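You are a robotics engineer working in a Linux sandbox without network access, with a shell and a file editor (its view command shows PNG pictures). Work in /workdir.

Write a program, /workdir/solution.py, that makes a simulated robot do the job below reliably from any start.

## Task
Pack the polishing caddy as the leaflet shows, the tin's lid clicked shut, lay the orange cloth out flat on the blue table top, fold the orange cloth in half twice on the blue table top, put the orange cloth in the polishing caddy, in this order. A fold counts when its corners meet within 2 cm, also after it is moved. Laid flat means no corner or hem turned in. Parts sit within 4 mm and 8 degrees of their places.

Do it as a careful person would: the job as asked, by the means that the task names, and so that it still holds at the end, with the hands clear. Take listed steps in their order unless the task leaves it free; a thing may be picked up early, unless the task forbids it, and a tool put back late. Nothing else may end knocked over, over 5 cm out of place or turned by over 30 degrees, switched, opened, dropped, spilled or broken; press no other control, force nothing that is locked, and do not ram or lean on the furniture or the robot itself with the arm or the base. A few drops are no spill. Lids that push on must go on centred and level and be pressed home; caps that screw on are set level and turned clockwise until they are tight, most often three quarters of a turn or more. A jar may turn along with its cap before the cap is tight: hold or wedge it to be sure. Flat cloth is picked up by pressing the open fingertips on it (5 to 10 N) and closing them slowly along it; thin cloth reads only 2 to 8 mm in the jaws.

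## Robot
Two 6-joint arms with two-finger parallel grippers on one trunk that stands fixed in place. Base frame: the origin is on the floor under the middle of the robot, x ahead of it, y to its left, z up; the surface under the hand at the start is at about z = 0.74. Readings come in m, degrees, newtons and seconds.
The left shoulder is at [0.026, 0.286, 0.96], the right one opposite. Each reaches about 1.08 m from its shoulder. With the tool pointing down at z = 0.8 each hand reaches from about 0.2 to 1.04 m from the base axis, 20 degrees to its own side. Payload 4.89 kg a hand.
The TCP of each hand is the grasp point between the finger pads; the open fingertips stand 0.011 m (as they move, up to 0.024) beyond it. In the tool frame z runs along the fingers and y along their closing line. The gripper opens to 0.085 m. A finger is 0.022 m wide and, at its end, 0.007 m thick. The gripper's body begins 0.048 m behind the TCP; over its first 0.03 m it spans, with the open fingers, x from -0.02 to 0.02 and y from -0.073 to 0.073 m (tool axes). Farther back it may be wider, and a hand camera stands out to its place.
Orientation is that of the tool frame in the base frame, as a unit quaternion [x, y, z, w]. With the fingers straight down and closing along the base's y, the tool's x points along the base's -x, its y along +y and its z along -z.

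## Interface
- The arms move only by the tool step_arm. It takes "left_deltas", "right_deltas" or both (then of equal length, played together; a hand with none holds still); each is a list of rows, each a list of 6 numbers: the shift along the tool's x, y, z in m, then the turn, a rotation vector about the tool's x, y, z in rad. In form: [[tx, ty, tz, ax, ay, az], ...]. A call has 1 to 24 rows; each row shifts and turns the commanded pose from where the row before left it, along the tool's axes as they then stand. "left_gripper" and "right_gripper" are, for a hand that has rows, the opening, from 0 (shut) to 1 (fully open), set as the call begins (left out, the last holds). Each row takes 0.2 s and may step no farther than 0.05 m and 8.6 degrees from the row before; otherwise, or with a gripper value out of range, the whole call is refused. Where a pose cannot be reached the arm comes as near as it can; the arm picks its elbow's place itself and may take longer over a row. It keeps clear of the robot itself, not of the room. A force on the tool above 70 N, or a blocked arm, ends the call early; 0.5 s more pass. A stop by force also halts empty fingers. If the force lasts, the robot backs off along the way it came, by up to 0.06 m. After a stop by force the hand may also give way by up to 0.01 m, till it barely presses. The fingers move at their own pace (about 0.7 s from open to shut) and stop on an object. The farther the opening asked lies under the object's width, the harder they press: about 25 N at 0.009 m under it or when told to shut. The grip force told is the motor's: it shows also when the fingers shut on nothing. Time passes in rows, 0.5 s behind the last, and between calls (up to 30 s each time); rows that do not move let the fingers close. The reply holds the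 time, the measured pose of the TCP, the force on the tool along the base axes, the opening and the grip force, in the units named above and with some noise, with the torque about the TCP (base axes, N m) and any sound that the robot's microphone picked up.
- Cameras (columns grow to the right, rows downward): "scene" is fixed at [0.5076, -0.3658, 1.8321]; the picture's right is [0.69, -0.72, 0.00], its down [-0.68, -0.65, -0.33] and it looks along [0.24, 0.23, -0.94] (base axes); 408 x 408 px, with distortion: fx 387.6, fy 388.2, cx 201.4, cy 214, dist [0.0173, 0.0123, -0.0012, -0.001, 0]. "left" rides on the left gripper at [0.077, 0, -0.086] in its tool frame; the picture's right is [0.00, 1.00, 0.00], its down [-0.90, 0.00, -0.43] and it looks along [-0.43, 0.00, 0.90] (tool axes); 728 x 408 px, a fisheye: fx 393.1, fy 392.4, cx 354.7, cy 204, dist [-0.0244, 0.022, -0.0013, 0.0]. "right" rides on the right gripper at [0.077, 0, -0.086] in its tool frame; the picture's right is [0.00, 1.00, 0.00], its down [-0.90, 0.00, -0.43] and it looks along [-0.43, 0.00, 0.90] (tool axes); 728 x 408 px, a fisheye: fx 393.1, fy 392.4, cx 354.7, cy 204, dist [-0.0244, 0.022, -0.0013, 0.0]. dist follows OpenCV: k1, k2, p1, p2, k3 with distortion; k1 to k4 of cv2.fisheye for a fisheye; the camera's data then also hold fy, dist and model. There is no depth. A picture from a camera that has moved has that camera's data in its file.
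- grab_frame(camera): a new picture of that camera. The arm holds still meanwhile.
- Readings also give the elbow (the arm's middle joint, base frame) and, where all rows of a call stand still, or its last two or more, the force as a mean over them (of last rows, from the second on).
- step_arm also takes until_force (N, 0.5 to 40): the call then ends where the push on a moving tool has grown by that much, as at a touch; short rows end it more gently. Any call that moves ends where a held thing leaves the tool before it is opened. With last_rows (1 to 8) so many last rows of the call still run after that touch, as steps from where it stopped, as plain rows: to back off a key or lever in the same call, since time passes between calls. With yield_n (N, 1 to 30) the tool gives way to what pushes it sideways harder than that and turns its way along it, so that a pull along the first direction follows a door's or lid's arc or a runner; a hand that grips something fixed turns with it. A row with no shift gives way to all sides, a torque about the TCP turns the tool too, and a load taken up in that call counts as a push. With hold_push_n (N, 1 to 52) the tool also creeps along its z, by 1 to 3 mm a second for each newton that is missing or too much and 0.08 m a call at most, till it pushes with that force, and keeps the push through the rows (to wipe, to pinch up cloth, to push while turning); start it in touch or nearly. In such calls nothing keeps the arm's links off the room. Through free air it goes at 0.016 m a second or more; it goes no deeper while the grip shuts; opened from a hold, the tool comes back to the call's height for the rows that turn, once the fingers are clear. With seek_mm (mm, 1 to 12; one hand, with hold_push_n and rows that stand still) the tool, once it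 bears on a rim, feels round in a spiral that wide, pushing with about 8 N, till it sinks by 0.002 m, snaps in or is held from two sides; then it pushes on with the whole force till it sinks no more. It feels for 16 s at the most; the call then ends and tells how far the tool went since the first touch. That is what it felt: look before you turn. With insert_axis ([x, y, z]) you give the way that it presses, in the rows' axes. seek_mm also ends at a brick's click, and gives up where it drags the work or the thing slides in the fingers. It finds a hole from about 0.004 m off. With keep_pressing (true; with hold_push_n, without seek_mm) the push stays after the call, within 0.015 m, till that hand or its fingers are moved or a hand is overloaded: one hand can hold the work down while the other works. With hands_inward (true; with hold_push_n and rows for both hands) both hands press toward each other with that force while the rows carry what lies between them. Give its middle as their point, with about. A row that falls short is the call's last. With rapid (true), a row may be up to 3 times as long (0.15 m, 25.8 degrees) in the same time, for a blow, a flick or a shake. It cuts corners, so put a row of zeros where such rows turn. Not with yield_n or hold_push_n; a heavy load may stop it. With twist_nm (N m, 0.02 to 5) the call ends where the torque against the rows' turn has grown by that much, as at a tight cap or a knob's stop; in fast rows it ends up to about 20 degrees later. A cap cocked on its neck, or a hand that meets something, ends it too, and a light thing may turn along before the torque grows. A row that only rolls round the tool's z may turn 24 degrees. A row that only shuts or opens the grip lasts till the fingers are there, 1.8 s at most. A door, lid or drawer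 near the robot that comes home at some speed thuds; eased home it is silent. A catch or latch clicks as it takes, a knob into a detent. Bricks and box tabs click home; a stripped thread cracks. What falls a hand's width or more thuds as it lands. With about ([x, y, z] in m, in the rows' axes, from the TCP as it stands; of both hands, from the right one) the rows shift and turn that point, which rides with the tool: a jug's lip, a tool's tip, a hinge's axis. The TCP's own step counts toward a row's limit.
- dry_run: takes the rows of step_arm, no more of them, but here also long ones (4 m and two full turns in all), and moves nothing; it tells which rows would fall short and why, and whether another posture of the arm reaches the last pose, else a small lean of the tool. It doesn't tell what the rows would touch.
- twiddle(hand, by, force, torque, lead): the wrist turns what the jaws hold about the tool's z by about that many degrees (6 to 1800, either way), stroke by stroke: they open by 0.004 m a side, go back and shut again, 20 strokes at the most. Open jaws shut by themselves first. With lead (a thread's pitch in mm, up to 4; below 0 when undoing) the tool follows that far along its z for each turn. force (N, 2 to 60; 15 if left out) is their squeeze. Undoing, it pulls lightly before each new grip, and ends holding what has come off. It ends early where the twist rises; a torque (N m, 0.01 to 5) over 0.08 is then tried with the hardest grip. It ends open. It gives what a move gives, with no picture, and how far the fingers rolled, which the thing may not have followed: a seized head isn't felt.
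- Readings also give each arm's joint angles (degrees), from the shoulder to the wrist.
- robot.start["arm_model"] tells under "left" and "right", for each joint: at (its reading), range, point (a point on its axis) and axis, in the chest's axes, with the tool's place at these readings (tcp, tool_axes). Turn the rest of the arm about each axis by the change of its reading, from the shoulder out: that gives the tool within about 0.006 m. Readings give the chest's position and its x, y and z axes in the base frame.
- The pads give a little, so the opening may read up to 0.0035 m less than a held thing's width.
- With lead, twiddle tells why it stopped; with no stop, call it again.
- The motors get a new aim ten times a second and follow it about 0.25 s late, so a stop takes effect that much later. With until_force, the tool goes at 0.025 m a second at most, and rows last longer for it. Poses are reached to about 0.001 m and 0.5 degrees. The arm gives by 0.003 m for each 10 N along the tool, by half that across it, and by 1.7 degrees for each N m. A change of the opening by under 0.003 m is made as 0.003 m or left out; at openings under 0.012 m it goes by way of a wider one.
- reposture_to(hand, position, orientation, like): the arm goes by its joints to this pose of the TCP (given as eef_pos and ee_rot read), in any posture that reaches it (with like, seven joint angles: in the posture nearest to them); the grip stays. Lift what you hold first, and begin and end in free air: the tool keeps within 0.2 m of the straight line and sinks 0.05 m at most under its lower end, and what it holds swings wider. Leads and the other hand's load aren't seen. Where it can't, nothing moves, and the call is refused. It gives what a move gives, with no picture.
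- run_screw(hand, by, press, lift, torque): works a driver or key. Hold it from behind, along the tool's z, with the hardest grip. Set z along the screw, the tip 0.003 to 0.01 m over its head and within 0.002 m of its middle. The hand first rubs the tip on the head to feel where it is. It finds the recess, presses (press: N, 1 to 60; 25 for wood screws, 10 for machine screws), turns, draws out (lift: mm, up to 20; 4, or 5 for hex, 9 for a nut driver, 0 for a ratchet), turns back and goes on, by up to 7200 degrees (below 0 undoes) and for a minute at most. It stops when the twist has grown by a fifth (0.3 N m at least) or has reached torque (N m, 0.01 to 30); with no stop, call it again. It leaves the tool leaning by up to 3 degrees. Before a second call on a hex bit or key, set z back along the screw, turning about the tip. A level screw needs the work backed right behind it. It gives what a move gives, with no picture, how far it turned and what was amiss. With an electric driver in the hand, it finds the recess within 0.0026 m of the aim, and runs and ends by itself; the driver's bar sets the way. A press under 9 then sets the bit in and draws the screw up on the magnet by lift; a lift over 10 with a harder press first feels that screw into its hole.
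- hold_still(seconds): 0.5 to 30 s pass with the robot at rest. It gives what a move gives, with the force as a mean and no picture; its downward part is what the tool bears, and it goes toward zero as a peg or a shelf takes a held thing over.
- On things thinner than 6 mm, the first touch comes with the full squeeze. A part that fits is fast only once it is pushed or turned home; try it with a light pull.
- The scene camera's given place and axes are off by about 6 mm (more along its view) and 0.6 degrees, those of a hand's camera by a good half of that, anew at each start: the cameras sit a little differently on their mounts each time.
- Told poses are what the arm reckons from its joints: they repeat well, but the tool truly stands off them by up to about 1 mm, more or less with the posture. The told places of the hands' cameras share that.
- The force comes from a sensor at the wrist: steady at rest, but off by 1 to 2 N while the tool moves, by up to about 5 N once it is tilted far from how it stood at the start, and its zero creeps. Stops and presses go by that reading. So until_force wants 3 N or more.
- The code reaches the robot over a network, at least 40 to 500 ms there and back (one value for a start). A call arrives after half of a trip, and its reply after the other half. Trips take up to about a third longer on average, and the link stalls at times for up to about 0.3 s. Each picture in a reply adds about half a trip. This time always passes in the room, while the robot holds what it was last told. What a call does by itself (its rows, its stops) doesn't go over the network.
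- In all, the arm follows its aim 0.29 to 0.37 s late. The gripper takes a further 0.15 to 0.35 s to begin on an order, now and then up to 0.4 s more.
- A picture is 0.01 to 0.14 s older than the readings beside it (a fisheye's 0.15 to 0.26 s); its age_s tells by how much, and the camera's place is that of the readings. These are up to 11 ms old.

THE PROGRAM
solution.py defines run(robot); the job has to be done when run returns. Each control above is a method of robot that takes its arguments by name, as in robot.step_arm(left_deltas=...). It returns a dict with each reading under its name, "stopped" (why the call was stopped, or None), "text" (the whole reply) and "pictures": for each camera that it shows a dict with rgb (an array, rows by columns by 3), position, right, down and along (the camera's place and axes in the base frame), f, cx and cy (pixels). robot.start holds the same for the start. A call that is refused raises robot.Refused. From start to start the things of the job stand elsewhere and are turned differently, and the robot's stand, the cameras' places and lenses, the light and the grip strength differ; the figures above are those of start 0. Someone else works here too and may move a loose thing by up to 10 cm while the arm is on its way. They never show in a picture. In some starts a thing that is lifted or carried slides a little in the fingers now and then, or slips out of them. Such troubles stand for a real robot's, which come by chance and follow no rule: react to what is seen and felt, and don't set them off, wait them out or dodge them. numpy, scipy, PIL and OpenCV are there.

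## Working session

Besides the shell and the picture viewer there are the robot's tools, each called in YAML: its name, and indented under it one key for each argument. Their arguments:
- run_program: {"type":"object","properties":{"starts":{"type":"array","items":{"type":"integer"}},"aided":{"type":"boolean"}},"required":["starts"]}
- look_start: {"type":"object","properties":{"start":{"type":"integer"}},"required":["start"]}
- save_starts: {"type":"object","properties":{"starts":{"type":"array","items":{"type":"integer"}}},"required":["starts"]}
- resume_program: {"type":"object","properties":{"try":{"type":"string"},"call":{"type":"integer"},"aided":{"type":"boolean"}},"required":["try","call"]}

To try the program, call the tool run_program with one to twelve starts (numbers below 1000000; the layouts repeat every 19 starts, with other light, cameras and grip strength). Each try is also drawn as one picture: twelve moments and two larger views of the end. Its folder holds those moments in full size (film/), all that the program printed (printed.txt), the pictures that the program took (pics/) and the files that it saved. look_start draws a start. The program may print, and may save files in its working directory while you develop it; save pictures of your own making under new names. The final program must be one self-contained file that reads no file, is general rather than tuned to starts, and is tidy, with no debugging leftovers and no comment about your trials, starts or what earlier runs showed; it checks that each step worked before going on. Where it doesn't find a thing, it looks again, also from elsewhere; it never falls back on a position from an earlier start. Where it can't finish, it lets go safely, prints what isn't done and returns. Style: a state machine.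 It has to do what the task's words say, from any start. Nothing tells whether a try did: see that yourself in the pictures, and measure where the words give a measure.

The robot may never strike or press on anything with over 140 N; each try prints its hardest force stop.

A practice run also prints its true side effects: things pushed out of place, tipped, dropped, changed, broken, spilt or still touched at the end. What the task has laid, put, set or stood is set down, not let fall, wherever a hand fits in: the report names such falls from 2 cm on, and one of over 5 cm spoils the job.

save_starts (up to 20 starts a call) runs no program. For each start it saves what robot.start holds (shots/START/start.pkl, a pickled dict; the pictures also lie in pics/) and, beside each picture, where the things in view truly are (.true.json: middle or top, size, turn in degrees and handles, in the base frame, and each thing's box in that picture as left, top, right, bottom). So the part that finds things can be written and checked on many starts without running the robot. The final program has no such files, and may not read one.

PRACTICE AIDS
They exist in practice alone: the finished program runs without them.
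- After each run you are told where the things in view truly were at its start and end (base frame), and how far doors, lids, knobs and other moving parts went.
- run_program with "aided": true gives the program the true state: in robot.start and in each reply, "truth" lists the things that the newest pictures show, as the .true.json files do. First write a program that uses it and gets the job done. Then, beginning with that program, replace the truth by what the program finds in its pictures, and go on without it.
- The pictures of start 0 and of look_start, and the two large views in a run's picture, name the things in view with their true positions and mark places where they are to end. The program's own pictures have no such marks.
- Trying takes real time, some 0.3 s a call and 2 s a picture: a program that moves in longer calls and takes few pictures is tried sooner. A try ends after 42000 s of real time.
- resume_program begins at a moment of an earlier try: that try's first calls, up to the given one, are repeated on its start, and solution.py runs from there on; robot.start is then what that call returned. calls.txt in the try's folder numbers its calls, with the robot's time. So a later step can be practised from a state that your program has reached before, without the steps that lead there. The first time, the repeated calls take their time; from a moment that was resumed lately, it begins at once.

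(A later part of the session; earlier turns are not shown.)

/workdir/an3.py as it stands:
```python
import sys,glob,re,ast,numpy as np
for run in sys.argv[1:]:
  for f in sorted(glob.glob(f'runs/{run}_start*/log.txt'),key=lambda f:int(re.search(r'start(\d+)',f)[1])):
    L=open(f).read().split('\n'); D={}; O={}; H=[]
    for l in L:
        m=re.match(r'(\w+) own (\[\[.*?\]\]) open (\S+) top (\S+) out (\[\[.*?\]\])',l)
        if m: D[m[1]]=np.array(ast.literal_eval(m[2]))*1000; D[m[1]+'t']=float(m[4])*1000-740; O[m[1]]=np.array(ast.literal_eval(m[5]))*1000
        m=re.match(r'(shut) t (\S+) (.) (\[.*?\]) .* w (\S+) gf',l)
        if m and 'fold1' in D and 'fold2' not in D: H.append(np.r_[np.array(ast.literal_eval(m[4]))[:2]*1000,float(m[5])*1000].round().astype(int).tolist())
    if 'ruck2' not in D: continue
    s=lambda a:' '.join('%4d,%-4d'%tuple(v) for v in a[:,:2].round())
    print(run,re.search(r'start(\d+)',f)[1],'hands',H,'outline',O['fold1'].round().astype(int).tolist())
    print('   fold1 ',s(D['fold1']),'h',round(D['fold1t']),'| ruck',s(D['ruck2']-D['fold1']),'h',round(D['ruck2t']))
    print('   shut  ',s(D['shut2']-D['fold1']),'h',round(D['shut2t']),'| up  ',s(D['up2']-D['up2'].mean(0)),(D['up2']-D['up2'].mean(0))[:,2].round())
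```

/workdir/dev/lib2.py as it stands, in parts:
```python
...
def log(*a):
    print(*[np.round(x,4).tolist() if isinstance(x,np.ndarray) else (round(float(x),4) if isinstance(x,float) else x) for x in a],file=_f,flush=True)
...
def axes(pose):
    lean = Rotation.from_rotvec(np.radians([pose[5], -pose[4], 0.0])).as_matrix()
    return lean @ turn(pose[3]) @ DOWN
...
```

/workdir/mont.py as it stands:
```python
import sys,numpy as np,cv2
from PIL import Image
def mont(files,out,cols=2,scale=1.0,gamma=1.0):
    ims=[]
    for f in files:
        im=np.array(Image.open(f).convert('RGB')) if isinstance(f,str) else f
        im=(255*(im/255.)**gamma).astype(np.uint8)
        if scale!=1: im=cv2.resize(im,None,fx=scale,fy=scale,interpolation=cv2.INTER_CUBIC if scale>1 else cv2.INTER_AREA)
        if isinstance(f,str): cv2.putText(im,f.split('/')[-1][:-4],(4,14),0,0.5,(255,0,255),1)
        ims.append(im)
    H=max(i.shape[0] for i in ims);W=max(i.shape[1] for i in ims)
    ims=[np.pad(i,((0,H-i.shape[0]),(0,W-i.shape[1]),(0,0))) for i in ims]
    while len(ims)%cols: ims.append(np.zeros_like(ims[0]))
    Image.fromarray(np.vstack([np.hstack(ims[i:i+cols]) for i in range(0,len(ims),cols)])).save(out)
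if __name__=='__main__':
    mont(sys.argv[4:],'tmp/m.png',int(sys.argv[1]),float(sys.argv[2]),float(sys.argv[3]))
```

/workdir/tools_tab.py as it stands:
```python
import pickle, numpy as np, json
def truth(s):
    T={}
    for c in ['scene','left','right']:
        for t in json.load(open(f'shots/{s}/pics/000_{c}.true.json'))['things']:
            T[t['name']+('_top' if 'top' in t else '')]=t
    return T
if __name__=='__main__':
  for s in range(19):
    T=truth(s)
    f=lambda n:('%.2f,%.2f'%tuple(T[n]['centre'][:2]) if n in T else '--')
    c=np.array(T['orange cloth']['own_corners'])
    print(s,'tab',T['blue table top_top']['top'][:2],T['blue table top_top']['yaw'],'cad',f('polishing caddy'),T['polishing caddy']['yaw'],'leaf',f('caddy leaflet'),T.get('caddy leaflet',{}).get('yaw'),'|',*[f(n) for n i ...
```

run_program:
  starts: [16,35,54,73,92,111,130,149,168,187,206,225]
  aided: true

```text
start 16: the program ran to its end; ended at 165 s after 68 calls; force stops 0; side effects: none; picture: runs/014_start16/film.png
truly, at the start (base frame, m): polishing caddy middle [0.789, -0.351, 0.755], turned 21.0 degrees; wax tin middle [0.74, 0.288, 0.757], turned -71.0 degrees; polish bottle middle [0.84, 0.263, 0.788], turned -67.0 degrees; tire shine bottle middle [0.956, 0.225, 0.783], turned 150.0 degrees; glass cleaner bottle middle [0.62, 0.373, 0.778], turned 99.0 degrees; wax tin lid middle [0.595, 0.231, 0.746], turned -145.0 degrees; orange cloth middle [0.658, 0.021, 0.743], its own corners [[0.52, 0.133, 0.741], [0.546, -0.173, 0.747], [0.639, 0.113, 0.742], [0.827, 0.153, 0.741]], 64% lying open; blue table top top [0.86, -0.02, 0.74], turned -90.0 degrees; polishing caddy top [0.801, -0.383, 0.744], turned 21.0 degrees
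truly, at the end (base frame, m): polishing caddy middle [0.789, -0.351, 0.755], turned 21.0 degrees; wax tin middle [0.74, 0.288, 0.757], turned -71.0 degrees; polish bottle middle [0.84, 0.263, 0.788], turned -67.0 degrees; tire shine bottle middle [0.956, 0.225, 0.783], turned 150.0 degrees; wax tin lid middle [0.595, 0.231, 0.746], turned -145.0 degrees; orange cloth middle [0.824, -0.374, 0.749], its own corners [[0.929, -0.424, 0.745], [0.912, -0.432, 0.745], [0.922, -0.41, 0.749], [0.921, -0.415, 0.749]], 27% lying open; blue table top top [0.86, -0.02, 0.74], turned -90.0 degrees; polishing caddy top [0.801, -0.383, 0.744], turned 21.0 degrees; caddy leaflet middle [1.102, -0.24, 0.873], turned -102.0 degrees

start 35: the program ran to its end; ended at 151 s after 66 calls; force stops 0; side effects: none; picture: runs/014_start35/film.png
truly, at the start (base frame, m): polishing caddy middle [0.789, -0.351, 0.755], turned 21.0 degrees; wax tin middle [0.74, 0.288, 0.757], turned -71.0 degrees; polish bottle middle [0.84, 0.263, 0.788], turned -67.0 degrees; tire shine bottle middle [0.956, 0.225, 0.783], turned 150.0 degrees; glass cleaner bottle middle [0.62, 0.373, 0.778], turned 99.0 degrees; wax tin lid middle [0.595, 0.231, 0.746], turned -145.0 degrees; orange cloth middle [0.658, 0.021, 0.743], its own corners [[0.52, 0.133, 0.741], [0.546, -0.173, 0.747], [0.639, 0.113, 0.742], [0.827, 0.153, 0.741]], 64% lying open; blue table top top [0.86, -0.02, 0.74], turned -90.0 degrees; polishing caddy top [0.801, -0.383, 0.744], turned 21.0 degrees
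truly, at the end (base frame, m): polishing caddy middle [0.789, -0.351, 0.755], turned 21.0 degrees; wax tin middle [0.74, 0.288, 0.757], turned -71.0 degrees; polish bottle middle [0.84, 0.263, 0.788], turned -67.0 degrees; tire shine bottle middle [0.956, 0.225, 0.783], turned 150.0 degrees; glass cleaner bottle middle [0.62, 0.373, 0.778], turned 99.0 degrees; wax tin lid middle [0.595, 0.231, 0.746], turned -145.0 degrees; orange cloth middle [0.846, -0.347, 0.761], its own corners [[0.816, -0.212, 0.761], [0.91, -0.424, 0.745], [0.909, -0.443, 0.745], [0.954, -0.271, 0.741]], 33% lying open; blue table top top [0.86, -0.02, 0.74], turned -90.0 degrees; polishing caddy top [0.801, -0.383, 0.744], turned 21.0 degrees; caddy leaflet middle [1.102, -0.24, 0.873], turned -102.0 degrees

start 54: the program ran to its end; ended at 142 s after 66 calls; force stops 0; side effects: none; picture: runs/014_start54/film.png
truly, at the start (base frame, m): polishing caddy middle [0.788, -0.352, 0.755], turned 21.0 degrees; wax tin middle [0.74, 0.288, 0.757], turned -71.0 degrees; polish bottle middle [0.84, 0.262, 0.788], turned -67.0 degrees; tire shine bottle middle [0.957, 0.225, 0.783], turned 150.0 degrees; glass cleaner bottle middle [0.621, 0.373, 0.778], turned 99.0 degrees; wax tin lid middle [0.595, 0.231, 0.746], turned -145.0 degrees; orange cloth middle [0.658, 0.02, 0.743], its own corners [[0.52, 0.133, 0.741], [0.546, -0.174, 0.747], [0.639, 0.113, 0.742], [0.828, 0.153, 0.741]], 64% lying open; blue table top top [0.86, -0.02, 0.74], turned -90.0 degrees; polishing caddy top [0.801, -0.383, 0.744], turned 21.0 degrees
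truly, at the end (base frame, m): polishing caddy middle [0.788, -0.352, 0.755], turned 21.0 degrees; wax tin middle [0.74, 0.288, 0.757], turned -71.0 degrees; polish bottle middle [0.84, 0.262, 0.788], turned -67.0 degrees; tire shine bottle middle [0.957, 0.225, 0.783], turned 150.0 degrees; glass cleaner bottle middle [0.621, 0.373, 0.778], turned 99.0 degrees; wax tin lid middle [0.595, 0.231, 0.746], turned -145.0 degrees; orange cloth middle [0.799, -0.384, 0.753], its own corners [[0.87, -0.425, 0.745], [0.866, -0.427, 0.745], [0.911, -0.432, 0.748], [0.919, -0.418, 0.747]], 30% lying open; blue table top top [0.86, -0.02, 0.74], turned -90.0 degrees; polishing caddy top [0.801, -0.383, 0.744], turned 21.0 degrees; caddy leaflet middle [1.102, -0.241, 0.873], turned -102.0 degrees

start 73: the program ran to its end; ended at 128 s after 68 calls; force stops 0; side effects: none; picture: runs/014_start73/film.png
truly, at the start (base frame, m): polishing caddy middle [0.788, -0.352, 0.755], turned 21.0 degrees; wax tin middle [0.74, 0.288, 0.757], turned -71.0 degrees; polish bottle middle [0.84, 0.262, 0.788], turned -67.0 degrees; tire shine bottle middle [0.957, 0.225, 0.783], turned 150.0 degrees; glass cleaner bottle middle [0.621, 0.373, 0.778], turned 99.0 degrees; wax tin lid middle [0.595, 0.231, 0.746], turned -145.0 degrees; orange cloth middle [0.658, 0.02, 0.743], its own corners [[0.52, 0.133, 0.741], [0.546, -0.174, 0.747], [0.639, 0.113, 0.742], [0.828, 0.153, 0.741]], 64% lying open; blue table top top [0.86, -0.02, 0.74], turned -90.0 degrees; polishing caddy top [0.801, -0.383, 0.744], turned 21.0 degrees
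truly, at the end (base frame, m): polishing caddy middle [0.788, -0.352, 0.755], turned 21.0 degrees; wax tin middle [0.74, 0.288, 0.757], turned -71.0 degrees; polish bottle middle [0.84, 0.262, 0.788], turned -67.0 degrees; tire shine bottle middle [0.957, 0.225, 0.783], turned 150.0 degrees; wax tin lid middle [0.595, 0.231, 0.746], turned -145.0 degrees; orange cloth middle [0.828, -0.372, 0.751], its own corners [[0.925, -0.413, 0.764], [0.919, -0.419, 0.745], [0.922, -0.416, 0.766], [0.922, -0.418, 0.758]], 26% lying open; blue table top top [0.86, -0.02, 0.74], turned -90.0 degrees; polishing caddy top [0.801, -0.383, 0.744], turned 21.0 degrees; caddy leaflet middle [1.102, -0.241, 0.873], turned -102.0 degrees

start 92: the program ran to its end; ended at 150 s after 66 calls; force stops 0; side effects: none; picture: runs/014_start92/film.png
truly, at the start (base frame, m): polishing caddy middle [0.789, -0.351, 0.755], turned 21.0 degrees; wax tin middle [0.74, 0.288, 0.757], turned -71.0 degrees; polish bottle middle [0.84, 0.263, 0.788], turned -67.0 degrees; tire shine bottle middle [0.956, 0.225, 0.783], turned 150.0 degrees; glass cleaner bottle middle [0.62, 0.373, 0.778], turned 99.0 degrees; wax tin lid middle [0.595, 0.231, 0.746], turned -145.0 degrees; orange cloth middle [0.658, 0.021, 0.743], its own corners [[0.52, 0.133, 0.741], [0.546, -0.173, 0.747], [0.639, 0.113, 0.742], [0.827, 0.153, 0.741]], 64% lying open; blue table top top [0.86, -0.02, 0.74], turned -90.0 degrees; polishing caddy top [0.801, -0.383, 0.744], turned 21.0 degrees
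truly, at the end (base frame, m): polishing caddy middle [0.789, -0.351, 0.755], turned 21.0 degrees; wax tin middle [0.74, 0.288, 0.757], turned -71.0 degrees; polish bottle middle [0.84, 0.263, 0.788], turned -67.0 degrees; tire shine bottle middle [0.956, 0.225, 0.783], turned 150.0 degrees; wax tin lid middle [0.595, 0.231, 0.746], turned -145.0 degrees; orange cloth middle [0.808, -0.384, 0.75], its own corners [[0.898, -0.454, 0.752], [0.882, -0.423, 0.745], [0.902, -0.429, 0.751], [0.913, -0.431, 0.752]], 29% lying open; blue table top top [0.86, -0.02, 0.74], turned -90.0 degrees; polishing caddy top [0.801, -0.383, 0.744], turned 21.0 degrees; caddy leaflet middle [1.102, -0.24, 0.873], turned -102.0 degrees

start 111: the program ran to its end; ended at 144 s after 68 calls; force stops 0; side effects: none; picture: runs/014_start111/film.png
truly, at the start (base frame, m): polishing caddy middle [0.789, -0.351, 0.755], turned 21.0 degrees; wax tin middle [0.74, 0.288, 0.757], turned -71.0 degrees; polish bottle middle [0.84, 0.263, 0.788], turned -67.0 degrees; tire shine bottle middle [0.956, 0.225, 0.783], turned 150.0 degrees; glass cleaner bottle middle [0.62, 0.373, 0.778], turned 99.0 degrees; wax tin lid middle [0.595, 0.231, 0.746], turned -145.0 degrees; orange cloth middle [0.658, 0.021, 0.743], its own corners [[0.52, 0.133, 0.741], [0.546, -0.173, 0.747], [0.639, 0.113, 0.742], [0.827, 0.153, 0.741]], 64% lying open; blue table top top [0.86, -0.02, 0.74], turned -90.0 degrees; polishing caddy top [0.801, -0.383, 0.744], turned 21.0 degrees
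truly, at the end (base frame, m): polishing caddy middle [0.789, -0.351, 0.755], turned 21.0 degrees; wax tin middle [0.74, 0.288, 0.757], turned -71.0 degrees; polish bottle middle [0.84, 0.263, 0.788], turned -67.0 degrees; tire shine bottle middle [0.956, 0.225, 0.783], turned 150.0 degrees; wax tin lid middle [0.595, 0.231, 0.746], turned -145.0 degrees; orange cloth middle [0.688, 0.004, 0.746], its own corners [[0.779, -0.059, 0.741], [0.759, -0.072, 0.741], [0.769, -0.073, 0.743], [0.776, -0.05, 0.744]], 28% lying open; blue table top top [0.86, -0.02, 0.74], turned -90.0 degrees; polishing caddy top [0.801, -0.383, 0.744], turned 21.0 degrees; caddy leaflet middle [1.102, -0.24, 0.873], turned -102.0 degrees

start 130: the program ran to its end; ended at 155 s after 66 calls; force stops 0; side effects: none; picture: runs/014_start130/film.png
truly, at the start (base frame, m): polishing caddy middle [0.788, -0.352, 0.755], turned 21.0 degrees; wax tin middle [0.74, 0.288, 0.757], turned -71.0 degrees; polish bottle middle [0.84, 0.262, 0.788], turned -67.0 degrees; tire shine bottle middle [0.957, 0.225, 0.783], turned 150.0 degrees; glass cleaner bottle middle [0.621, 0.373, 0.778], turned 99.0 degrees; wax tin lid middle [0.595, 0.231, 0.746], turned -145.0 degrees; orange cloth middle [0.658, 0.02, 0.743], its own corners [[0.52, 0.133, 0.741], [0.546, -0.174, 0.747], [0.639, 0.113, 0.742], [0.828, 0.153, 0.741]], 64% lying open; blue table top top [0.86, -0.02, 0.74], turned -90.0 degrees; polishing caddy top [0.801, -0.383, 0.744], turned 21.0 degrees
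truly, at the end (base frame, m): polishing caddy middle [0.788, -0.352, 0.755], turned 21.0 degrees; wax tin middle [0.74, 0.288, 0.757], turned -71.0 degrees; polish bottle middle [0.84, 0.262, 0.788], turned -67.0 degrees; tire shine bottle middle [0.957, 0.225, 0.783], turned 150.0 degrees; glass cleaner bottle middle [0.621, 0.373, 0.778], turned 99.0 degrees; wax tin lid middle [0.595, 0.231, 0.746], turned -145.0 degrees; orange cloth middle [0.816, -0.378, 0.749], its own corners [[0.918, -0.404, 0.745], [0.896, -0.449, 0.745], [0.921, -0.43, 0.745], [0.917, -0.404, 0.747]], 29% lying open; blue table top top [0.86, -0.02, 0.74], turned -90.0 degrees; polishing caddy top [0.801, -0.383, 0.744], turned 21.0 degrees; caddy leaflet middle [1.102, -0.241, 0.873], turned -102.0 degrees

start 149: the program ran to its end; ended at 135 s after 67 calls; force stops 0; side effects: none; picture: runs/014_start149/film.png
truly, at the start (base frame, m): polishing caddy middle [0.788, -0.352, 0.755], turned 21.0 degrees; wax tin middle [0.74, 0.288, 0.757], turned -71.0 degrees; polish bottle middle [0.84, 0.262, 0.788], turned -67.0 degrees; tire shine bottle middle [0.957, 0.225, 0.783], turned 150.0 degrees; glass cleaner bottle middle [0.621, 0.373, 0.778], turned 99.0 degrees; wax tin lid middle [0.595, 0.231, 0.746], turned -145.0 degrees; orange cloth middle [0.658, 0.02, 0.743], its own corners [[0.52, 0.133, 0.741], [0.546, -0.174, 0.747], [0.639, 0.113, 0.742], [0.828, 0.153, 0.741]], 64% lying open; blue table top top [0.86, -0.02, 0.74], turned -90.0 degrees; polishing caddy top [0.801, -0.383, 0.744], turned 21.0 degrees
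truly, at the end (base frame, m): polishing caddy middle [0.788, -0.352, 0.755], turned 21.0 degrees; wax tin middle [0.74, 0.288, 0.757], turned -71.0 degrees; polish bottle middle [0.84, 0.262, 0.788], turned -67.0 degrees; tire shine bottle middle [0.957, 0.225, 0.783], turned 150.0 degrees; glass cleaner bottle middle [0.621, 0.373, 0.778], turned 99.0 degrees; wax tin lid middle [0.595, 0.231, 0.746], turned -145.0 degrees; orange cloth middle [0.824, -0.365, 0.749], its own corners [[0.921, -0.403, 0.762], [0.919, -0.406, 0.745], [0.92, -0.424, 0.745], [0.915, -0.392, 0.763]], 28% lying open; blue table top top [0.86, -0.02, 0.74], turned -90.0 degrees; polishing caddy top [0.801, -0.383, 0.744], turned 21.0 degrees; caddy leaflet middle [1.102, -0.241, 0.873], turned -102.0 degrees

start 168: the program ran to its end; ended at 108 s after 45 calls; force stops 0; side effects: none; picture: runs/014_start168/film.png
truly, at the start (base frame, m): polishing caddy middle [0.788, -0.352, 0.755], turned 21.0 degrees; wax tin middle [0.74, 0.288, 0.757], turned -71.0 degrees; polish bottle middle [0.84, 0.262, 0.788], turned -67.0 degrees; tire shine bottle middle [0.957, 0.225, 0.783], turned 150.0 degrees; glass cleaner bottle middle [0.621, 0.373, 0.778], turned 99.0 degrees; wax tin lid middle [0.595, 0.231, 0.746], turned -145.0 degrees; orange cloth middle [0.658, 0.02, 0.743], its own corners [[0.52, 0.133, 0.741], [0.546, -0.174, 0.747], [0.639, 0.113, 0.742], [0.828, 0.153, 0.741]], 64% lying open; blue table top top [0.86, -0.02, 0.74], turned -90.0 degrees; polishing caddy top [0.801, -0.383, 0.744], turned 21.0 degrees
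truly, at the end (base frame, m): polishing caddy middle [0.788, -0.352, 0.755], turned 21.0 degrees; wax tin middle [0.74, 0.288, 0.757], turned -71.0 degrees; polish bottle middle [0.84, 0.262, 0.788], turned -67.0 degrees; tire shine bottle middle [0.957, 0.225, 0.783], turned 150.0 degrees; glass cleaner bottle middle [0.621, 0.373, 0.778], turned 99.0 degrees; wax tin lid middle [0.595, 0.231, 0.746], turned -145.0 degrees; orange cloth middle [0.685, 0.047, 0.748], its own corners [[0.7, 0.094, 0.741], [0.725, -0.039, 0.741], [0.732, -0.082, 0.741], [0.787, 0.121, 0.749]], 36% lying open; blue table top top [0.86, -0.02, 0.74], turned -90.0 degrees; polishing caddy top [0.801, -0.383, 0.744], turned 21.0 degrees; caddy leaflet middle [1.102, -0.241, 0.873], turned -102.0 degrees

start 187: the program ran to its end; ended at 141 s after 68 calls; force stops 0; side effects: none; picture: runs/014_start187/film.png
truly, at the start (base frame, m): polishing caddy middle [0.788, -0.352, 0.755], turned 21.0 degrees; wax tin middle [0.74, 0.288, 0.757], turned -71.0 degrees; polish bottle middle [0.84, 0.262, 0.788], turned -67.0 degrees; tire shine bottle middle [0.957, 0.225, 0.783], turned 150.0 degrees; glass cleaner bottle middle [0.621, 0.373, 0.778], turned 99.0 degrees; wax tin lid middle [0.595, 0.231, 0.746], turned -145.0 degrees; orange cloth middle [0.658, 0.02, 0.743], its own corners [[0.52, 0.133, 0.741], [0.546, -0.174, 0.747], [0.639, 0.113, 0.742], [0.828, 0.153, 0.741]], 64% lying open; blue table top top [0.86, -0.02, 0.74], turned -90.0 degrees; polishing caddy top [0.801, -0.383, 0.744], turned 21.0 degrees
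truly, at the end (base frame, m): polishing caddy middle [0.788, -0.352, 0.755], turned 21.0 degrees; wax tin middle [0.74, 0.288, 0.757], turned -71.0 degrees; polish bottle middle [0.84, 0.262, 0.788], turned -67.0 degrees; tire shine bottle middle [0.957, 0.225, 0.783], turned 150.0 degrees; glass cleaner bottle middle [0.621, 0.373, 0.778], turned 99.0 degrees; wax tin lid middle [0.595, 0.231, 0.746], turned -145.0 degrees; orange cloth middle [0.807, -0.376, 0.755], its own corners [[0.899, -0.373, 0.746], [0.862, -0.39, 0.745], [0.917, -0.414, 0.747], [0.92, -0.411, 0.747]], 27% lying open; blue table top top [0.86, -0.02, 0.74], turned -90.0 degrees; polishing caddy top [0.801, -0.383, 0.744], turned 21.0 degrees; caddy leaflet middle [1.102, -0.241, 0.873], turned -102.0 degrees

start 206: the program ran to its end; ended at 116 s after 46 calls; force stops 0; side effects: none; picture: runs/014_start206/film.png
truly, at the start (base frame, m): polishing caddy middle [0.789, -0.351, 0.755], turned 21.0 degrees; wax tin middle [0.74, 0.288, 0.757], turned -71.0 degrees; polish bottle middle [0.84, 0.263, 0.788], turned -67.0 degrees; tire shine bottle middle [0.956, 0.225, 0.783], turned 150.0 degrees; glass cleaner bottle middle [0.62, 0.373, 0.778], turned 99.0 degrees; wax tin lid middle [0.595, 0.231, 0.746], turned -145.0 degrees; orange cloth middle [0.658, 0.021, 0.743], its own corners [[0.52, 0.133, 0.741], [0.546, -0.173, 0.747], [0.639, 0.113, 0.742], [0.827, 0.153, 0.741]], 64% lying open; blue table top top [0.86, -0.02, 0.74], turned -90.0 degrees; polishing caddy top [0.801, -0.383, 0.744], turned 21.0 degrees
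truly, at the end (base frame, m): polishing caddy middle [0.789, -0.351, 0.755], turned 21.0 degrees; wax tin middle [0.74, 0.288, 0.757], turned -71.0 degrees; polish bottle middle [0.84, 0.263, 0.788], turned -67.0 degrees; tire shine bottle middle [0.956, 0.225, 0.783], turned 150.0 degrees; glass cleaner bottle middle [0.62, 0.373, 0.778], turned 99.0 degrees; wax tin lid middle [0.595, 0.231, 0.746], turned -145.0 degrees; orange cloth middle [0.681, 0.012, 0.748], its own corners [[0.77, -0.017, 0.741], [0.71, -0.091, 0.741], [0.762, -0.06, 0.742], [0.786, -0.032, 0.744]], 32% lying open; blue table top top [0.86, -0.02, 0.74], turned -90.0 degrees; polishing caddy top [0.801, -0.383, 0.744], turned 21.0 degrees; caddy leaflet middle [1.102, -0.24, 0.873], turned -102.0 degrees

start 225: the program ran to its end; ended at 97 s after 45 calls; force stops 0; side effects: none; picture: runs/014_start225/film.png
truly, at the start (base frame, m): polishing caddy middle [0.788, -0.352, 0.755], turned 21.0 degrees; wax tin middle [0.74, 0.288, 0.757], turned -71.0 degrees; polish bottle middle [0.84, 0.262, 0.788], turned -67.0 degrees; tire shine bottle middle [0.957, 0.225, 0.783], turned 150.0 degrees; glass cleaner bottle middle [0.621, 0.373, 0.778], turned 99.0 degrees; wax tin lid middle [0.595, 0.231, 0.746], turned -145.0 degrees; orange cloth middle [0.658, 0.02, 0.743], its own corners [[0.52, 0.133, 0.741], [0.546, -0.174, 0.747], [0.639, 0.113, 0.742], [0.828, 0.153, 0.741]], 64% lying open; blue table top top [0.86, -0.02, 0.74], turned -90.0 degrees; polishing caddy top [0.801, -0.383, 0.744], turned 21.0 degrees
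truly, at the end (base frame, m): polishing caddy middle [0.788, -0.352, 0.755], turned 21.0 degrees; wax tin middle [0.74, 0.288, 0.757], turned -71.0 degrees; polish bottle middle [0.84, 0.262, 0.788], turned -67.0 degrees; tire shine bottle middle [0.957, 0.225, 0.783], turned 150.0 degrees; glass cleaner bottle middle [0.621, 0.373, 0.778], turned 99.0 degrees; wax tin lid middle [0.595, 0.231, 0.746], turned -145.0 degrees; orange cloth middle [0.66, -0.001, 0.748], its own corners [[0.718, -0.066, 0.741], [0.695, -0.071, 0.741], [0.734, -0.1, 0.741], [0.77, -0.041, 0.748]], 30% lying open; blue table top top [0.86, -0.02, 0.74], turned -90.0 degrees; polishing caddy top [0.801, -0.383, 0.744], turned 21.0 degrees; caddy leaflet middle [1.102, -0.241, 0.873], turned -102.0 degrees
```

```bash
cd /workdir; python3 an.py 014 up2 | sed 's/STOP[^|]*held thing[^|]*|/HL/g'; python3 an3.py 014
```

```text
# 16 0((0.07,(0.055,0.04,0.026,0.015),8,0,45,0.015),(0.07,(0.055,0.04,0.026,0.015),8,0,45,0.025,0),(0.045,0.004,0,45))
   up1 3,9,0 17,10,11 | fold1 7,-1,4 11,6,-1 | up2[42 h192] -17,0,-11 -17,-4,7 22,-4,5 13,6,-2 | fold2[26 h31] 8,1 -18,-2 2,-3 7,3 | end[24 h38] 8,-4 -9,-12 1,10 0,5  w l11.2 r4.1 r3.6 l3.6 r2.8
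# 35 1((0.06,(0.045,0.03,0.016),8,0,45,0.015),(0.06,(0.045,0.03,0.016),8,0,45,0.025,0),(0.045,0.004,0,45))
   up1 0,-9,36 18,-2,7 | fold1 -10,32,-8 -8,4,-1 | up2[50 h190] -10,8,-18 -10,7,9 12,-19,19 8,4,-9 | fold2[66 h37] 27,18 -25,-2 -21,-28 20,11 | end[249 h63] -81,126 13,-86 12,-106 57,66  w l11.2 r2.3 r9.9 l3.6 r2.3
# 54 2((0.05,(0.037,0.025,0.014),8,0,45,0.015),(0.06,(0.045,0.03,0.016),14,0,45,0.025,0),(0.045,0.0,0,45))
   up1 3,10,1 10,9,10 | fold1 8,-1,1 9,10,-5 | up2[73 h191] -34,13,-5 -30,4,11 32,-17,6 31,1,-12 | fold2[59 h40] -7,24 -28,16 13,-24 21,-16 | end[53 h49] -22,0 -26,-2 20,-6 28,8  w l10.8 r2.0 r3.6 l3.6 r4.4
# 73 3((0.07,(0.055,0.04,0.026,0.015),14,0,45,0.015),(0.07,(0.055,0.04,0.026,0.015),14,0,55,0.025,0),(0.045,0.004,-0.003,45))
   up1 2,7,3 16,11,8 | fold1 6,1,2 6,2,11 | up2[42 h190] -15,9,-13 -14,5,3 19,-8,5 11,-7,5 | fold2[23 h29] 12,9 -10,5 0,-6 -2,-9 | end[21 h42] 3,4 -3,-2 0,0 0,-2  w l11.9 r3.7 r4.1 l3.7 r2.0
# 92 4((0.06,(0.045,0.03,0.016),14,0,45,0.015),(0.05,(0.037,0.025,0.014),14,0,45,0.025,0),(0.045,0.008,-0.003,45))
   up1 -14,-12,31 3,-4,8 | fold1 -9,32,-2 -6,8,-6 | up2[62 h190] -26,-22,1 -26,22,-5 30,0,11 22,-1,-6 | fold2[62 h35] -2,-24 -22,35 4,-5 18,-7 | end[35 h45] -1,-20 -17,11 3,5 14,3  w l11.2 r2.4 r3.6 l4.0 r3.2
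# 111 5((0.07,(0.055,0.04,0.026,0.015),8,-0.003,45,0.025),(0.07,(0.055,0.04,0.026,0.015),8,-0.003,55,0.025,1),(0.055,0.004,0,45))
   up1 4,3,-1 9,3,-6 | fold1 2,-6,6 4,-7,2 | up2[48 h191] -19,7,-9 -22,-10,6 22,-12,6 18,15,-4 | fold2[27 h31] 8,4 -12,-8 -2,-10 5,14 | end[27 h31] 8,4 -12,-8 -2,-10 5,14  w l2.3 r3.2 r4.0 l4.0 r0.0
# 130 6((0.06,(0.045,0.03,0.016),8,-0.003,45,0.025),(0.06,(0.045,0.03,0.016),14,-0.003,45,0.025,1),(0.055,0.008,0,45))
   up1 2,24,-34 32,31,4 | fold1 20,-40,-1 22,-1,0 | up2[41 h187] -12,12,-9 -6,-21,16 12,-3,-4 6,13,-3 | fold2[49 h22] 7,12 -26,-23 12,-2 8,13 | end[50 h36] 5,18 -17,-27 8,-8 4,18  w l2.8 r2.4 r3.6 l7.2 r2.4
# 149 7((0.05,(0.037,0.025,0.014),14,-0.003,45,0.025),(0.07,(0.055,0.04,0.026,0.015),14,0,45,0.02,1),(0.045,0.008,0,45))
   up1 2,4,5 25,2,-5 | fold1 0,-2,1 2,-10,1 | up2[52 h196] -15,-3,-8 -20,-13,10 19,-4,7 17,19,-8 | fold2[46 h26] 1,-4 -17,-12 0,-4 15,20 | end[37 h31] 2,3 0,0 1,-18 -4,14  w l2.3 r2.3 r3.9 l3.5 r2.3
# 168 8((0.06,(0.045,0.03,0.016),20,0,45,0.025),(0.06,(0.045,0.03,0.016),20,0.003,45,0.02,0),(0.045,0.004,0,45))
   up1 1,2,19 26,15,6 | fold1 -3,28,-7 -2,-1,1 | up2[165 h187] -60,65,-11 -4,-49,4 18,-77,23 46,60,-15 | fold2[210 h44] -36,70 -11,-62 -4,-106 51,98  w l2.5 r12.0 r11.6 l10.4
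# 187 9((0.07,(0.055,0.04,0.026,0.015),14,0,30,0.025),(0.07,(0.055,0.04,0.026,0.015),20,0.003,55,0.025,0),(0.045,0.008,-0.003,45))
   up1 3,8,1 1,12,9 | fold1 7,-2,1 11,6,-2 | up2[84 h192] -36,-4,7 -40,8,11 42,-1,-6 33,-2,-11 | fold2[56 h40] -10,4 -34,4 22,-1 20,-6 | end[61 h41] 0,24 -38,7 18,-17 20,-14  w l10.4 r3.2 r4.0 l3.2 r4.0
# 206 10((0.06,(0.045,0.03,0.016),14,-0.003,45,0.04),(0.07,(0.055,0.04,0.026,0.015),14,-0.003,35,0.025,0),(0.045,0.004,0,35))
   up1 15,20,-3 35,2,13 | fold1 7,-1,1 6,8,-4 | up2[51 h181] -13,17,-16 -3,-14,24 12,-10,6 5,6,-16 | fold2[96 h28] 13,33 -47,-41 5,-10 29,18  w l10.5 r2.8 r10.1 l3.5
# 225 11((0.05,(0.037,0.025,0.014),8,-0.004,45,0.015),(0.06,(0.045,0.03,0.016),8,-0.003,55,0.025,0),(0.045,0.004,-0.003,45))
   up1 3,3,2 10,5,-6 | fold1 0,0,2 3,-13,5 | up2[79 h192] -21,1,8 -27,1,18 18,-31,4 30,29,-30 | fold2[81 h39] -11,4 -34,-2 5,-30 41,28  w l2.4 r2.8 r3.6 l4.0
014 16 hands [[666, -1, 6], [667, 102, 4]] outline [[516, 121], [502, -22], [829, -23], [833, 128]]
   fold1   502,-22   509,-23   829,-23   818,-29  h 24 | ruck   30,-5     31,-4    -27,2     -24,3    h 29
   shut     33,-10    34,-9    -33,-2    -27,1    h 32 | up    -17,0     -17,-4     22,-4     13,6    [-11.   7.   5.  -2.]
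014 35 hands [[677, -2, 10], [670, 102, 4]] outline [[518, 120], [523, -52], [839, -19], [835, 135]]
   fold1   523,-52   513,-20   831,-15   839,-19  h 15 | ruck   19,4      23,7     -23,0     -21,3    h 26
   shut     19,8      25,14    -24,0     -21,4    h 26 | up    -10,8     -10,7      12,-19     8,4    [-18.   9.  19.  -9.]
014 54 hands [[670, -3, 4], [667, 100, 7]] outline [[514, 121], [507, -34], [825, -28], [832, 129]]
   fold1   507,-34   515,-35   834,-18   825,-28  h 15 | ruck   25,-3     26,-1    -21,-2    -21,-2   h 23
   shut     25,-2     31,-1    -27,-4    -21,0    h 27 | up    -34,13    -30,4      32,-17    31,1    [ -5.  11.   6. -12.]
014 73 hands [[668, 0, 4], [670, 102, 7]] outline [[519, 122], [503, -20], [825, -27], [835, 126]]
   fold1   503,-20   509,-19   825,-27   819,-29  h 25 | ruck   30,-3     29,-2    -25,3     -22,5    h 30
   shut     34,-5     35,-5    -33,0     -30,2    h 32 | up    -15,9     -14,5      19,-8     11,-7   [-13.   3.   5.   5.]
014 92 hands [[676, -6, 4], [669, 97, 4]] outline [[517, 117], [521, -55], [836, -25], [833, 128]]
   fold1   521,-55   512,-23   830,-17   836,-25  h 16 | ruck   21,3      22,8     -17,1     -18,1    h 26
   shut     21,4      23,9     -24,-4    -20,0    h 25 | up    -26,-22   -26,22     30,0      22,-1   [ 1. -5. 11. -6.]
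014 111 hands [[663, 4, 4], [670, 106, 4]] outline [[516, 127], [505, -22], [824, -25], [831, 133]]
   fold1   503,-16   505,-22   824,-25   820,-18  h 21 | ruck   31,-5     31,-2    -28,1     -27,2    h 33
   shut     34,-6     34,-3    -34,2     -28,6    h 33 | up    -19,7     -22,-10    22,-12    18,15   [-9.  6.  6. -4.]
014 130 hands [[670, -5, 4], [671, 97, 9]] outline [[515, 114], [524, -58], [842, -22], [828, 130]]
   fold1   504,-18   524,-58   842,-22   820,-21  h 16 | ruck   30,-9     32,-6    -23,-4    -19,-3   h 22
   shut     31,-10    34,-5    -30,-10   -19,-3   h 27 | up    -12,12     -6,-21    12,-3      6,13   [-9. 16. -4. -3.]
014 149 hands [[668, -16, 4], [673, 95, 7]] outline [[515, 114], [508, -39], [826, -41], [831, 117]]
   fold1   508,-37   508,-39   826,-41   824,-31  h 16 | ruck   31,-7     30,-1    -29,0     -27,-1   h 33
   shut     35,-10    35,-4    -32,-1    -30,-2   h 33 | up    -15,-3    -20,-13    19,-4     17,19   [-8. 10.  7. -8.]
014 168 hands [[669, 4, 12], [668, 109, 11]] outline [[514, 126], [510, -32], [824, -13], [828, 135]]
   fold1   510,-32   507,-4    822,-14   824,-13  h 17 | ruck   21,5      22,3     -21,-3    -21,-7   h 23
   shut     21,5      23,3     -24,-5    -21,-8   h 23 | up    -60,65     -4,-49    18,-77    46,60   [-11.   4.  23. -15.]
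014 187 hands [[669, -2, 4], [672, 96, 5]] outline [[519, 121], [502, -20], [826, -27], [833, 119]]
   fold1   502,-20   509,-22   826,-27   815,-33  h 23 | ruck   35,-7     32,-4    -26,-2    -24,-2   h 32
   shut     55,-16    50,-6    -32,1     -27,1    h 36 | up    -36,-4    -40,8      42,-1     33,-2   [  7.  11.  -6. -11.]
014 206 hands [[654, 1, 11], [656, 101, 4]] outline [[493, -16], [809, -31], [823, 123], [515, 125]]
   fold1   493,-16   500,-17   815,-23   809,-31  h 26 | ruck   27,-4     27,-4    -27,-2    -26,-2   h 24
   shut     29,-7     30,-6    -29,-4    -29,-4   h 24 | up    -13,17     -3,-14    12,-10     5,6    [-16.  24.   6. -16.]
014 225 hands [[663, -9, 4], [662, 95, 4]] outline [[516, 120], [507, -34], [823, -41], [834, 118]]
   fold1   507,-34   507,-34   823,-41   820,-28  h 18 | ruck   32,-6     32,-2    -18,4     -13,5    h 25
   shut     46,-4     48,0     -54,-17   -12,15   h 28 | up    -21,1     -27,1      18,-31    30,29   [  8.  18.   4. -30.]
```

```bash
cd /workdir
python3 - <<'E'
import json,re,ast,glob,numpy as np
from tools_tab import truth
print(truth(16)['orange cloth']); print(truth(3)['orange cloth'])
for s in range(19):
    C=np.array(truth(s)['orange cloth']['own_corners']); print(s,[int(1000*np.linalg.norm(C[0]-C[i])) for i in (1,3)],truth(s)['orange cloth'].get('size'),end=' | ')
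print()
for f in sorted(glob.glob('runs/013_start*/log.txt'))[:8]:
    out=[]
    for l in open(f):
        m=re.match(r'(\w+) own (\[\[.*?\]\]) open (\S+) top (\S+)',l)
        if not m: continue
        C=np.array(ast.literal_eval(m[2]))*1000; d=lambda i,j:int(round(np.linalg.norm(C[i]-C[j])))
        if m[1] in('flat','fold1'): out.append(f'{m[1]} AB{d(0,1)} DC{d(2,3)} AD{d(0,3)} BC{d(1,2)} AC{d(0,2)} BD{d(1,3)} top{m[4]} z{C[:,2]}')
        if m[1] in('up1','up2'): out.append(f'{m[1]} {(float(m[4])*1000-C[:,2]).round()}')
    print(*out)
E
ls runs/014_start16/*.png; python3 mont.py 2 1 1 runs/014_start{16,149,225,111}/p*fold1_l.png runs/014_start{16,225}/p*shut2_r.png
```

```text
{'name': 'orange cloth', 'centre': [0.658, 0.021, 0.743], 'corners': [[0.52, 0.133, 0.741], [0.546, -0.173, 0.747], [0.823, 0.049, 0.757], [0.827, 0.153, 0.741]], 'top_z': 0.763, 'own_corners': [[0.52, 0.133, 0.741], [0.546, -0.173, 0.747], [0.639, 0.113, 0.742], [0.827, 0.153, 0.741]], 'lies_open': 0.64, 'box': [471, -14, 707, 259]}
{'name': 'orange cloth', 'centre': [0.582, -0.019, 0.743], 'corners': [[0.437, 0.082, 0.741], [0.486, -0.221, 0.747], [0.744, 0.022, 0.757], [0.741, 0.126, 0.741]], 'top_z': 0.763, 'own_corners': [[0.437, 0.082, 0.741], [0.486, -0.221, 0.747], [0.556, 0.072, 0.742], [0.741, 0.126, 0.741]], 'lies_open': 0.64, 'box': [448, 4, 714, 312]}
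0 [306, 307] None | 1 [307, 307] None | 2 [307, 308] None | 3 [306, 307] None | 4 [307, 308] None | 5 [307, 307] None | 6 [307, 308] None | 7 [307, 308] None | 8 [307, 308] None | 9 [307, 307] None | 10 [306, 307] None | 11 [307, 307] None | 12 [307, 307] None | 13 [307, 307] None | 14 [307, 307] None | 15 [307, 306] None | 16 [307, 307] None | 17 [307, 307] None | 18 [307, 307] None | 
flat AB312 DC311 AD314 BC316 AC445 BD441 top0.751 z[741. 741. 741. 742.] up1 [150. 144. 154. 155.] fold1 AB4 DC5 AD317 BC318 AC321 BD314 top0.766 z[744. 745. 746. 744.] up2 [161. 157. 158. 162.]
flat AB312 DC311 AD313 BC316 AC445 BD440 top0.752 z[741. 744. 741. 741.] up1 [152. 148. 145. 149.] fold1 AB11 DC18 AD316 BC321 AC329 BD309 top0.765 z[741. 741. 741. 742.] up2 [158. 174. 172. 151.]
flat AB311 DC310 AD315 BC316 AC445 BD440 top0.752 z[741. 744. 741. 741.] up1 [159. 153. 159. 153.] fold1 AB13 DC6 AD320 BC320 AC322 BD318 top0.756 z[741. 741. 741. 741.] up2 [152. 168. 167. 157.]
flat AB311 DC310 AD313 BC317 AC445 BD439 top0.752 z[741. 744. 741. 742.] up1 [157. 153. 159. 154.] fold1 AB2 DC9 AD316 BC319 AC318 BD317 top0.757 z[744. 746. 742. 741.] up2 [157. 158. 158. 162.]
flat AB310 DC310 AD314 BC315 AC443 BD440 top0.751 z[741. 744. 741. 741.] up1 [154. 144. 147. 156.] fold1 AB9 DC17 AD316 BC317 AC322 BD311 top0.763 z[748. 747. 743. 754.] up2 [161. 153. 155. 160.]
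flat AB311 DC311 AD314 BC316 AC445 BD441 top0.752 z[741. 741. 741. 742.] up1 [143. 146. 148. 156.] fold1 AB11 DC19 AD316 BC317 AC326 BD307 top0.764 z[741. 741. 741. 741.] up2 [153. 154. 184. 153.]
flat AB311 DC307 AD312 BC315 AC444 BD436 top0.753 z[741. 745. 741. 742.] up1 [159. 156. 161. 154.] fold1 AB8 DC3 AD316 BC319 AC319 BD316 top0.753 z[741. 741. 741. 742.] up2 [157. 160. 160. 157.]
flat AB310 DC306 AD310 BC315 AC443 BD434 top0.752 z[741. 746. 741. 741.] up1 [158. 153. 161. 154.] fold1 AB5 DC17 AD312 BC317 AC316 BD313 top0.758 z[743. 748. 758. 750.] up2 [162. 158. 158. 162.]
runs/014_start16/film.png
runs/014_start16/p00_shut1_r.png
runs/014_start16/p01_fold1_l.png
runs/014_start16/p02_shut2_r.png
runs/014_start16/p03_fold2_r.png
runs/014_start16/p04_fold2_l.png
runs/014_start16/p05_precarry_s.png
runs/014_start16/p06_in3_l.png
runs/014_start16/p07_shut3_l.png
runs/014_start16/p08_up3_l.png
runs/014_start16/p09_end_r.png
```

View /workdir/tmp/m.png

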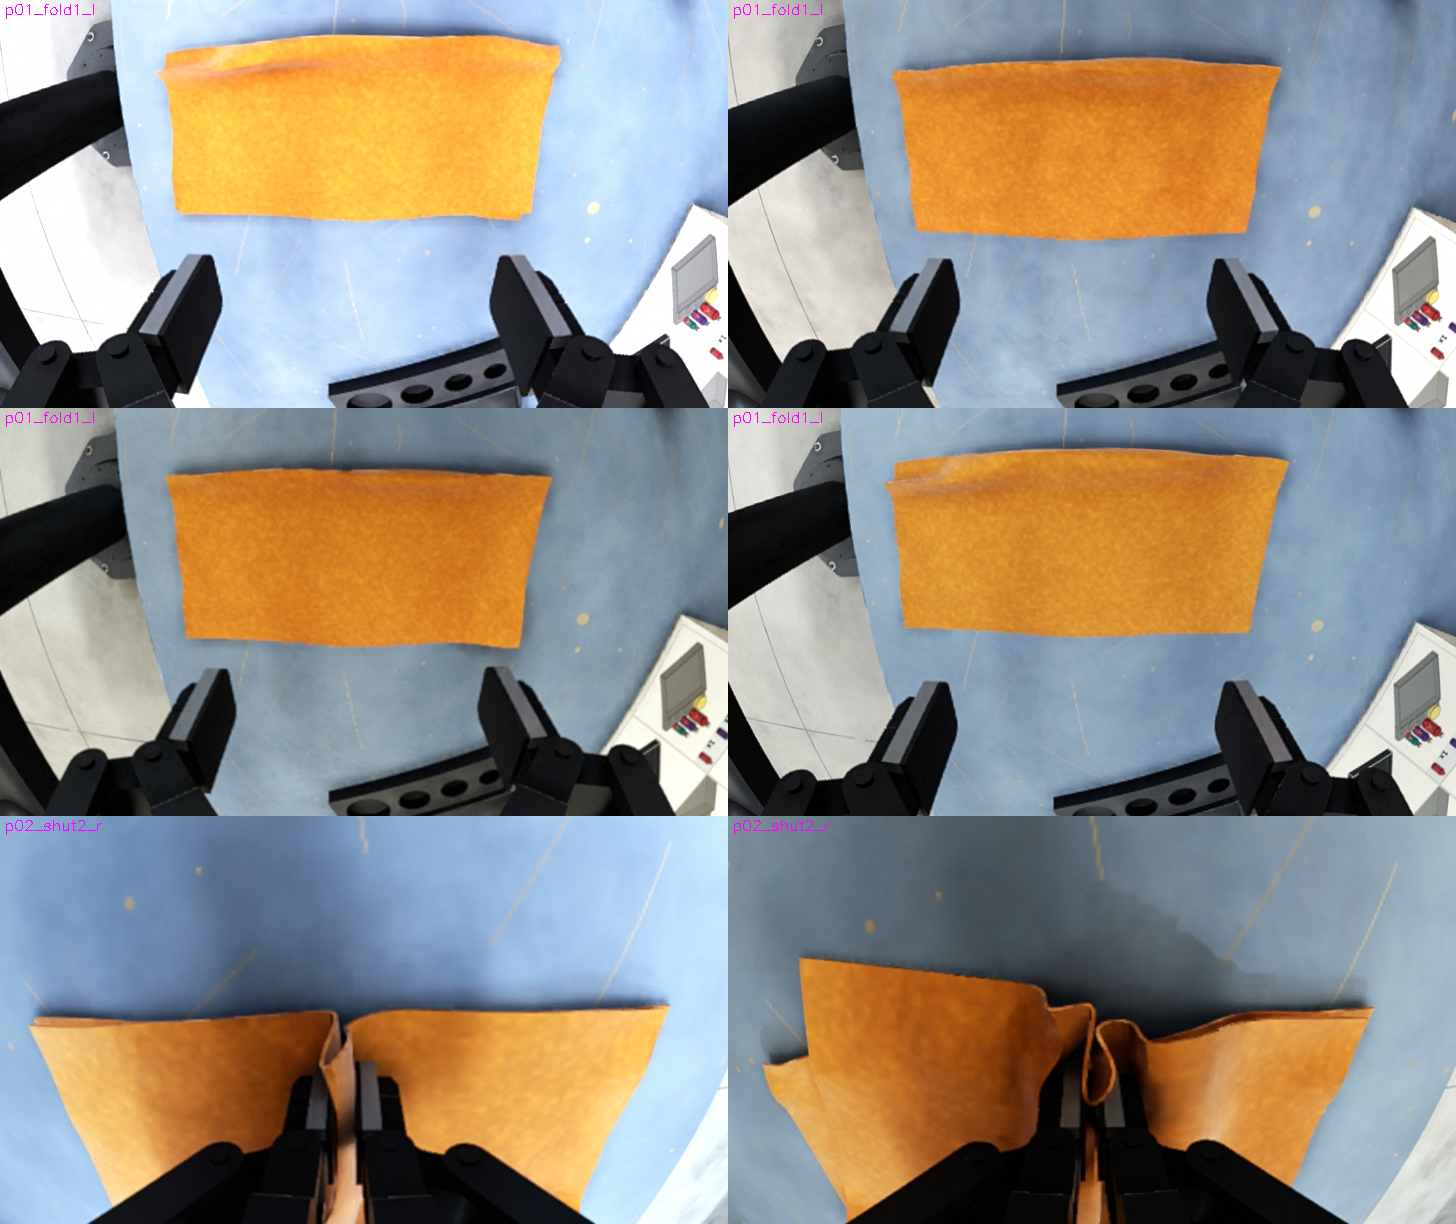

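```bash
cd /workdir; python3 mont.py 3 0.75 1 runs/012_start{168,187,206}/p*shut2_r.png runs/012_start{168,187,206}/p*fold2_r.png runs/012_start{168,187,206}/p*fold2_l.png runs/012_start225/p*{shut2_r,fold2_r,fold2_l}.png; for s in 168 187; do grep -E "^(fold1|shut2|up2|half2|over2|fold2) own|^low" runs/012_start$s/log.txt | cut -c1-150; done
```

```text
fold1 own [[0.508, -0.02, 0.745], [0.507, -0.018, 0.746], [0.825, -0.024, 0.743], [0.824, -0.017, 0.741]] open 0.52 top 0.756 out [[0.516, 0.135], [0.
shut2 own [[0.525, -0.014, 0.755], [0.527, -0.009, 0.757], [0.809, -0.02, 0.743], [0.808, -0.012, 0.741]] open 0.48 top 0.769 out [[0.531, 0.133], [0.
up2 own [[0.595, -0.015, 1.056], [0.598, -0.01, 1.058], [0.616, -0.051, 0.777], [0.581, -0.026, 0.767]] open 0.08 top 1.071 out [[0.603, 0.132], [0.58
half2 own [[0.782, -0.072, 0.862], [0.783, -0.066, 0.865], [0.591, -0.11, 0.741], [0.57, -0.076, 0.743]] open 0.41 top 0.877 out [[0.564, 0.064], [0.5
low [0.5805, -0.093, 0.742] planned 0.56
over2 own [[0.605, -0.071, 0.762], [0.605, -0.065, 0.766], [0.595, -0.112, 0.741], [0.573, -0.078, 0.742]] open 0.29 top 0.777 out [[0.564, 0.062], [0
fold2 own [[0.578, -0.071, 0.753], [0.589, -0.07, 0.752], [0.595, -0.112, 0.741], [0.573, -0.078, 0.741]] open 0.3 top 0.773 out [[0.564, 0.062], [0.5
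fold1 own [[0.509, -0.019, 0.742], [0.506, -0.018, 0.743], [0.826, -0.024, 0.743], [0.824, -0.015, 0.741]] open 0.51 top 0.756 out [[0.516, 0.136], [0
shut2 own [[0.542, -0.017, 0.743], [0.542, -0.006, 0.777], [0.826, -0.024, 0.743], [0.824, -0.015, 0.741]] open 0.47 top 0.777 out [[0.552, 0.132], [0
up2 own [[0.612, -0.018, 1.044], [0.616, -0.009, 1.076], [0.612, -0.014, 0.757], [0.604, 0.0, 0.757]] open 0.06 top 1.076 out [[0.612, -0.018], [0.622
half2 own [[0.789, -0.074, 0.85], [0.783, -0.064, 0.882], [0.573, -0.074, 0.741], [0.57, -0.061, 0.743]] open 0.39 top 0.882 out [[0.573, -0.074], [0.
low [0.5715, -0.0675, 0.742] planned 0.56
over2 own [[0.597, -0.074, 0.751], [0.583, -0.063, 0.781], [0.573, -0.074, 0.741], [0.569, -0.061, 0.743]] open 0.26 top 0.784 out [[0.567, 0.087], [0
fold2 own [[0.583, -0.075, 0.744], [0.579, -0.074, 0.762], [0.573, -0.075, 0.741], [0.569, -0.063, 0.742]] open 0.27 top 0.785 out [[0.564, 0.087], [0
```

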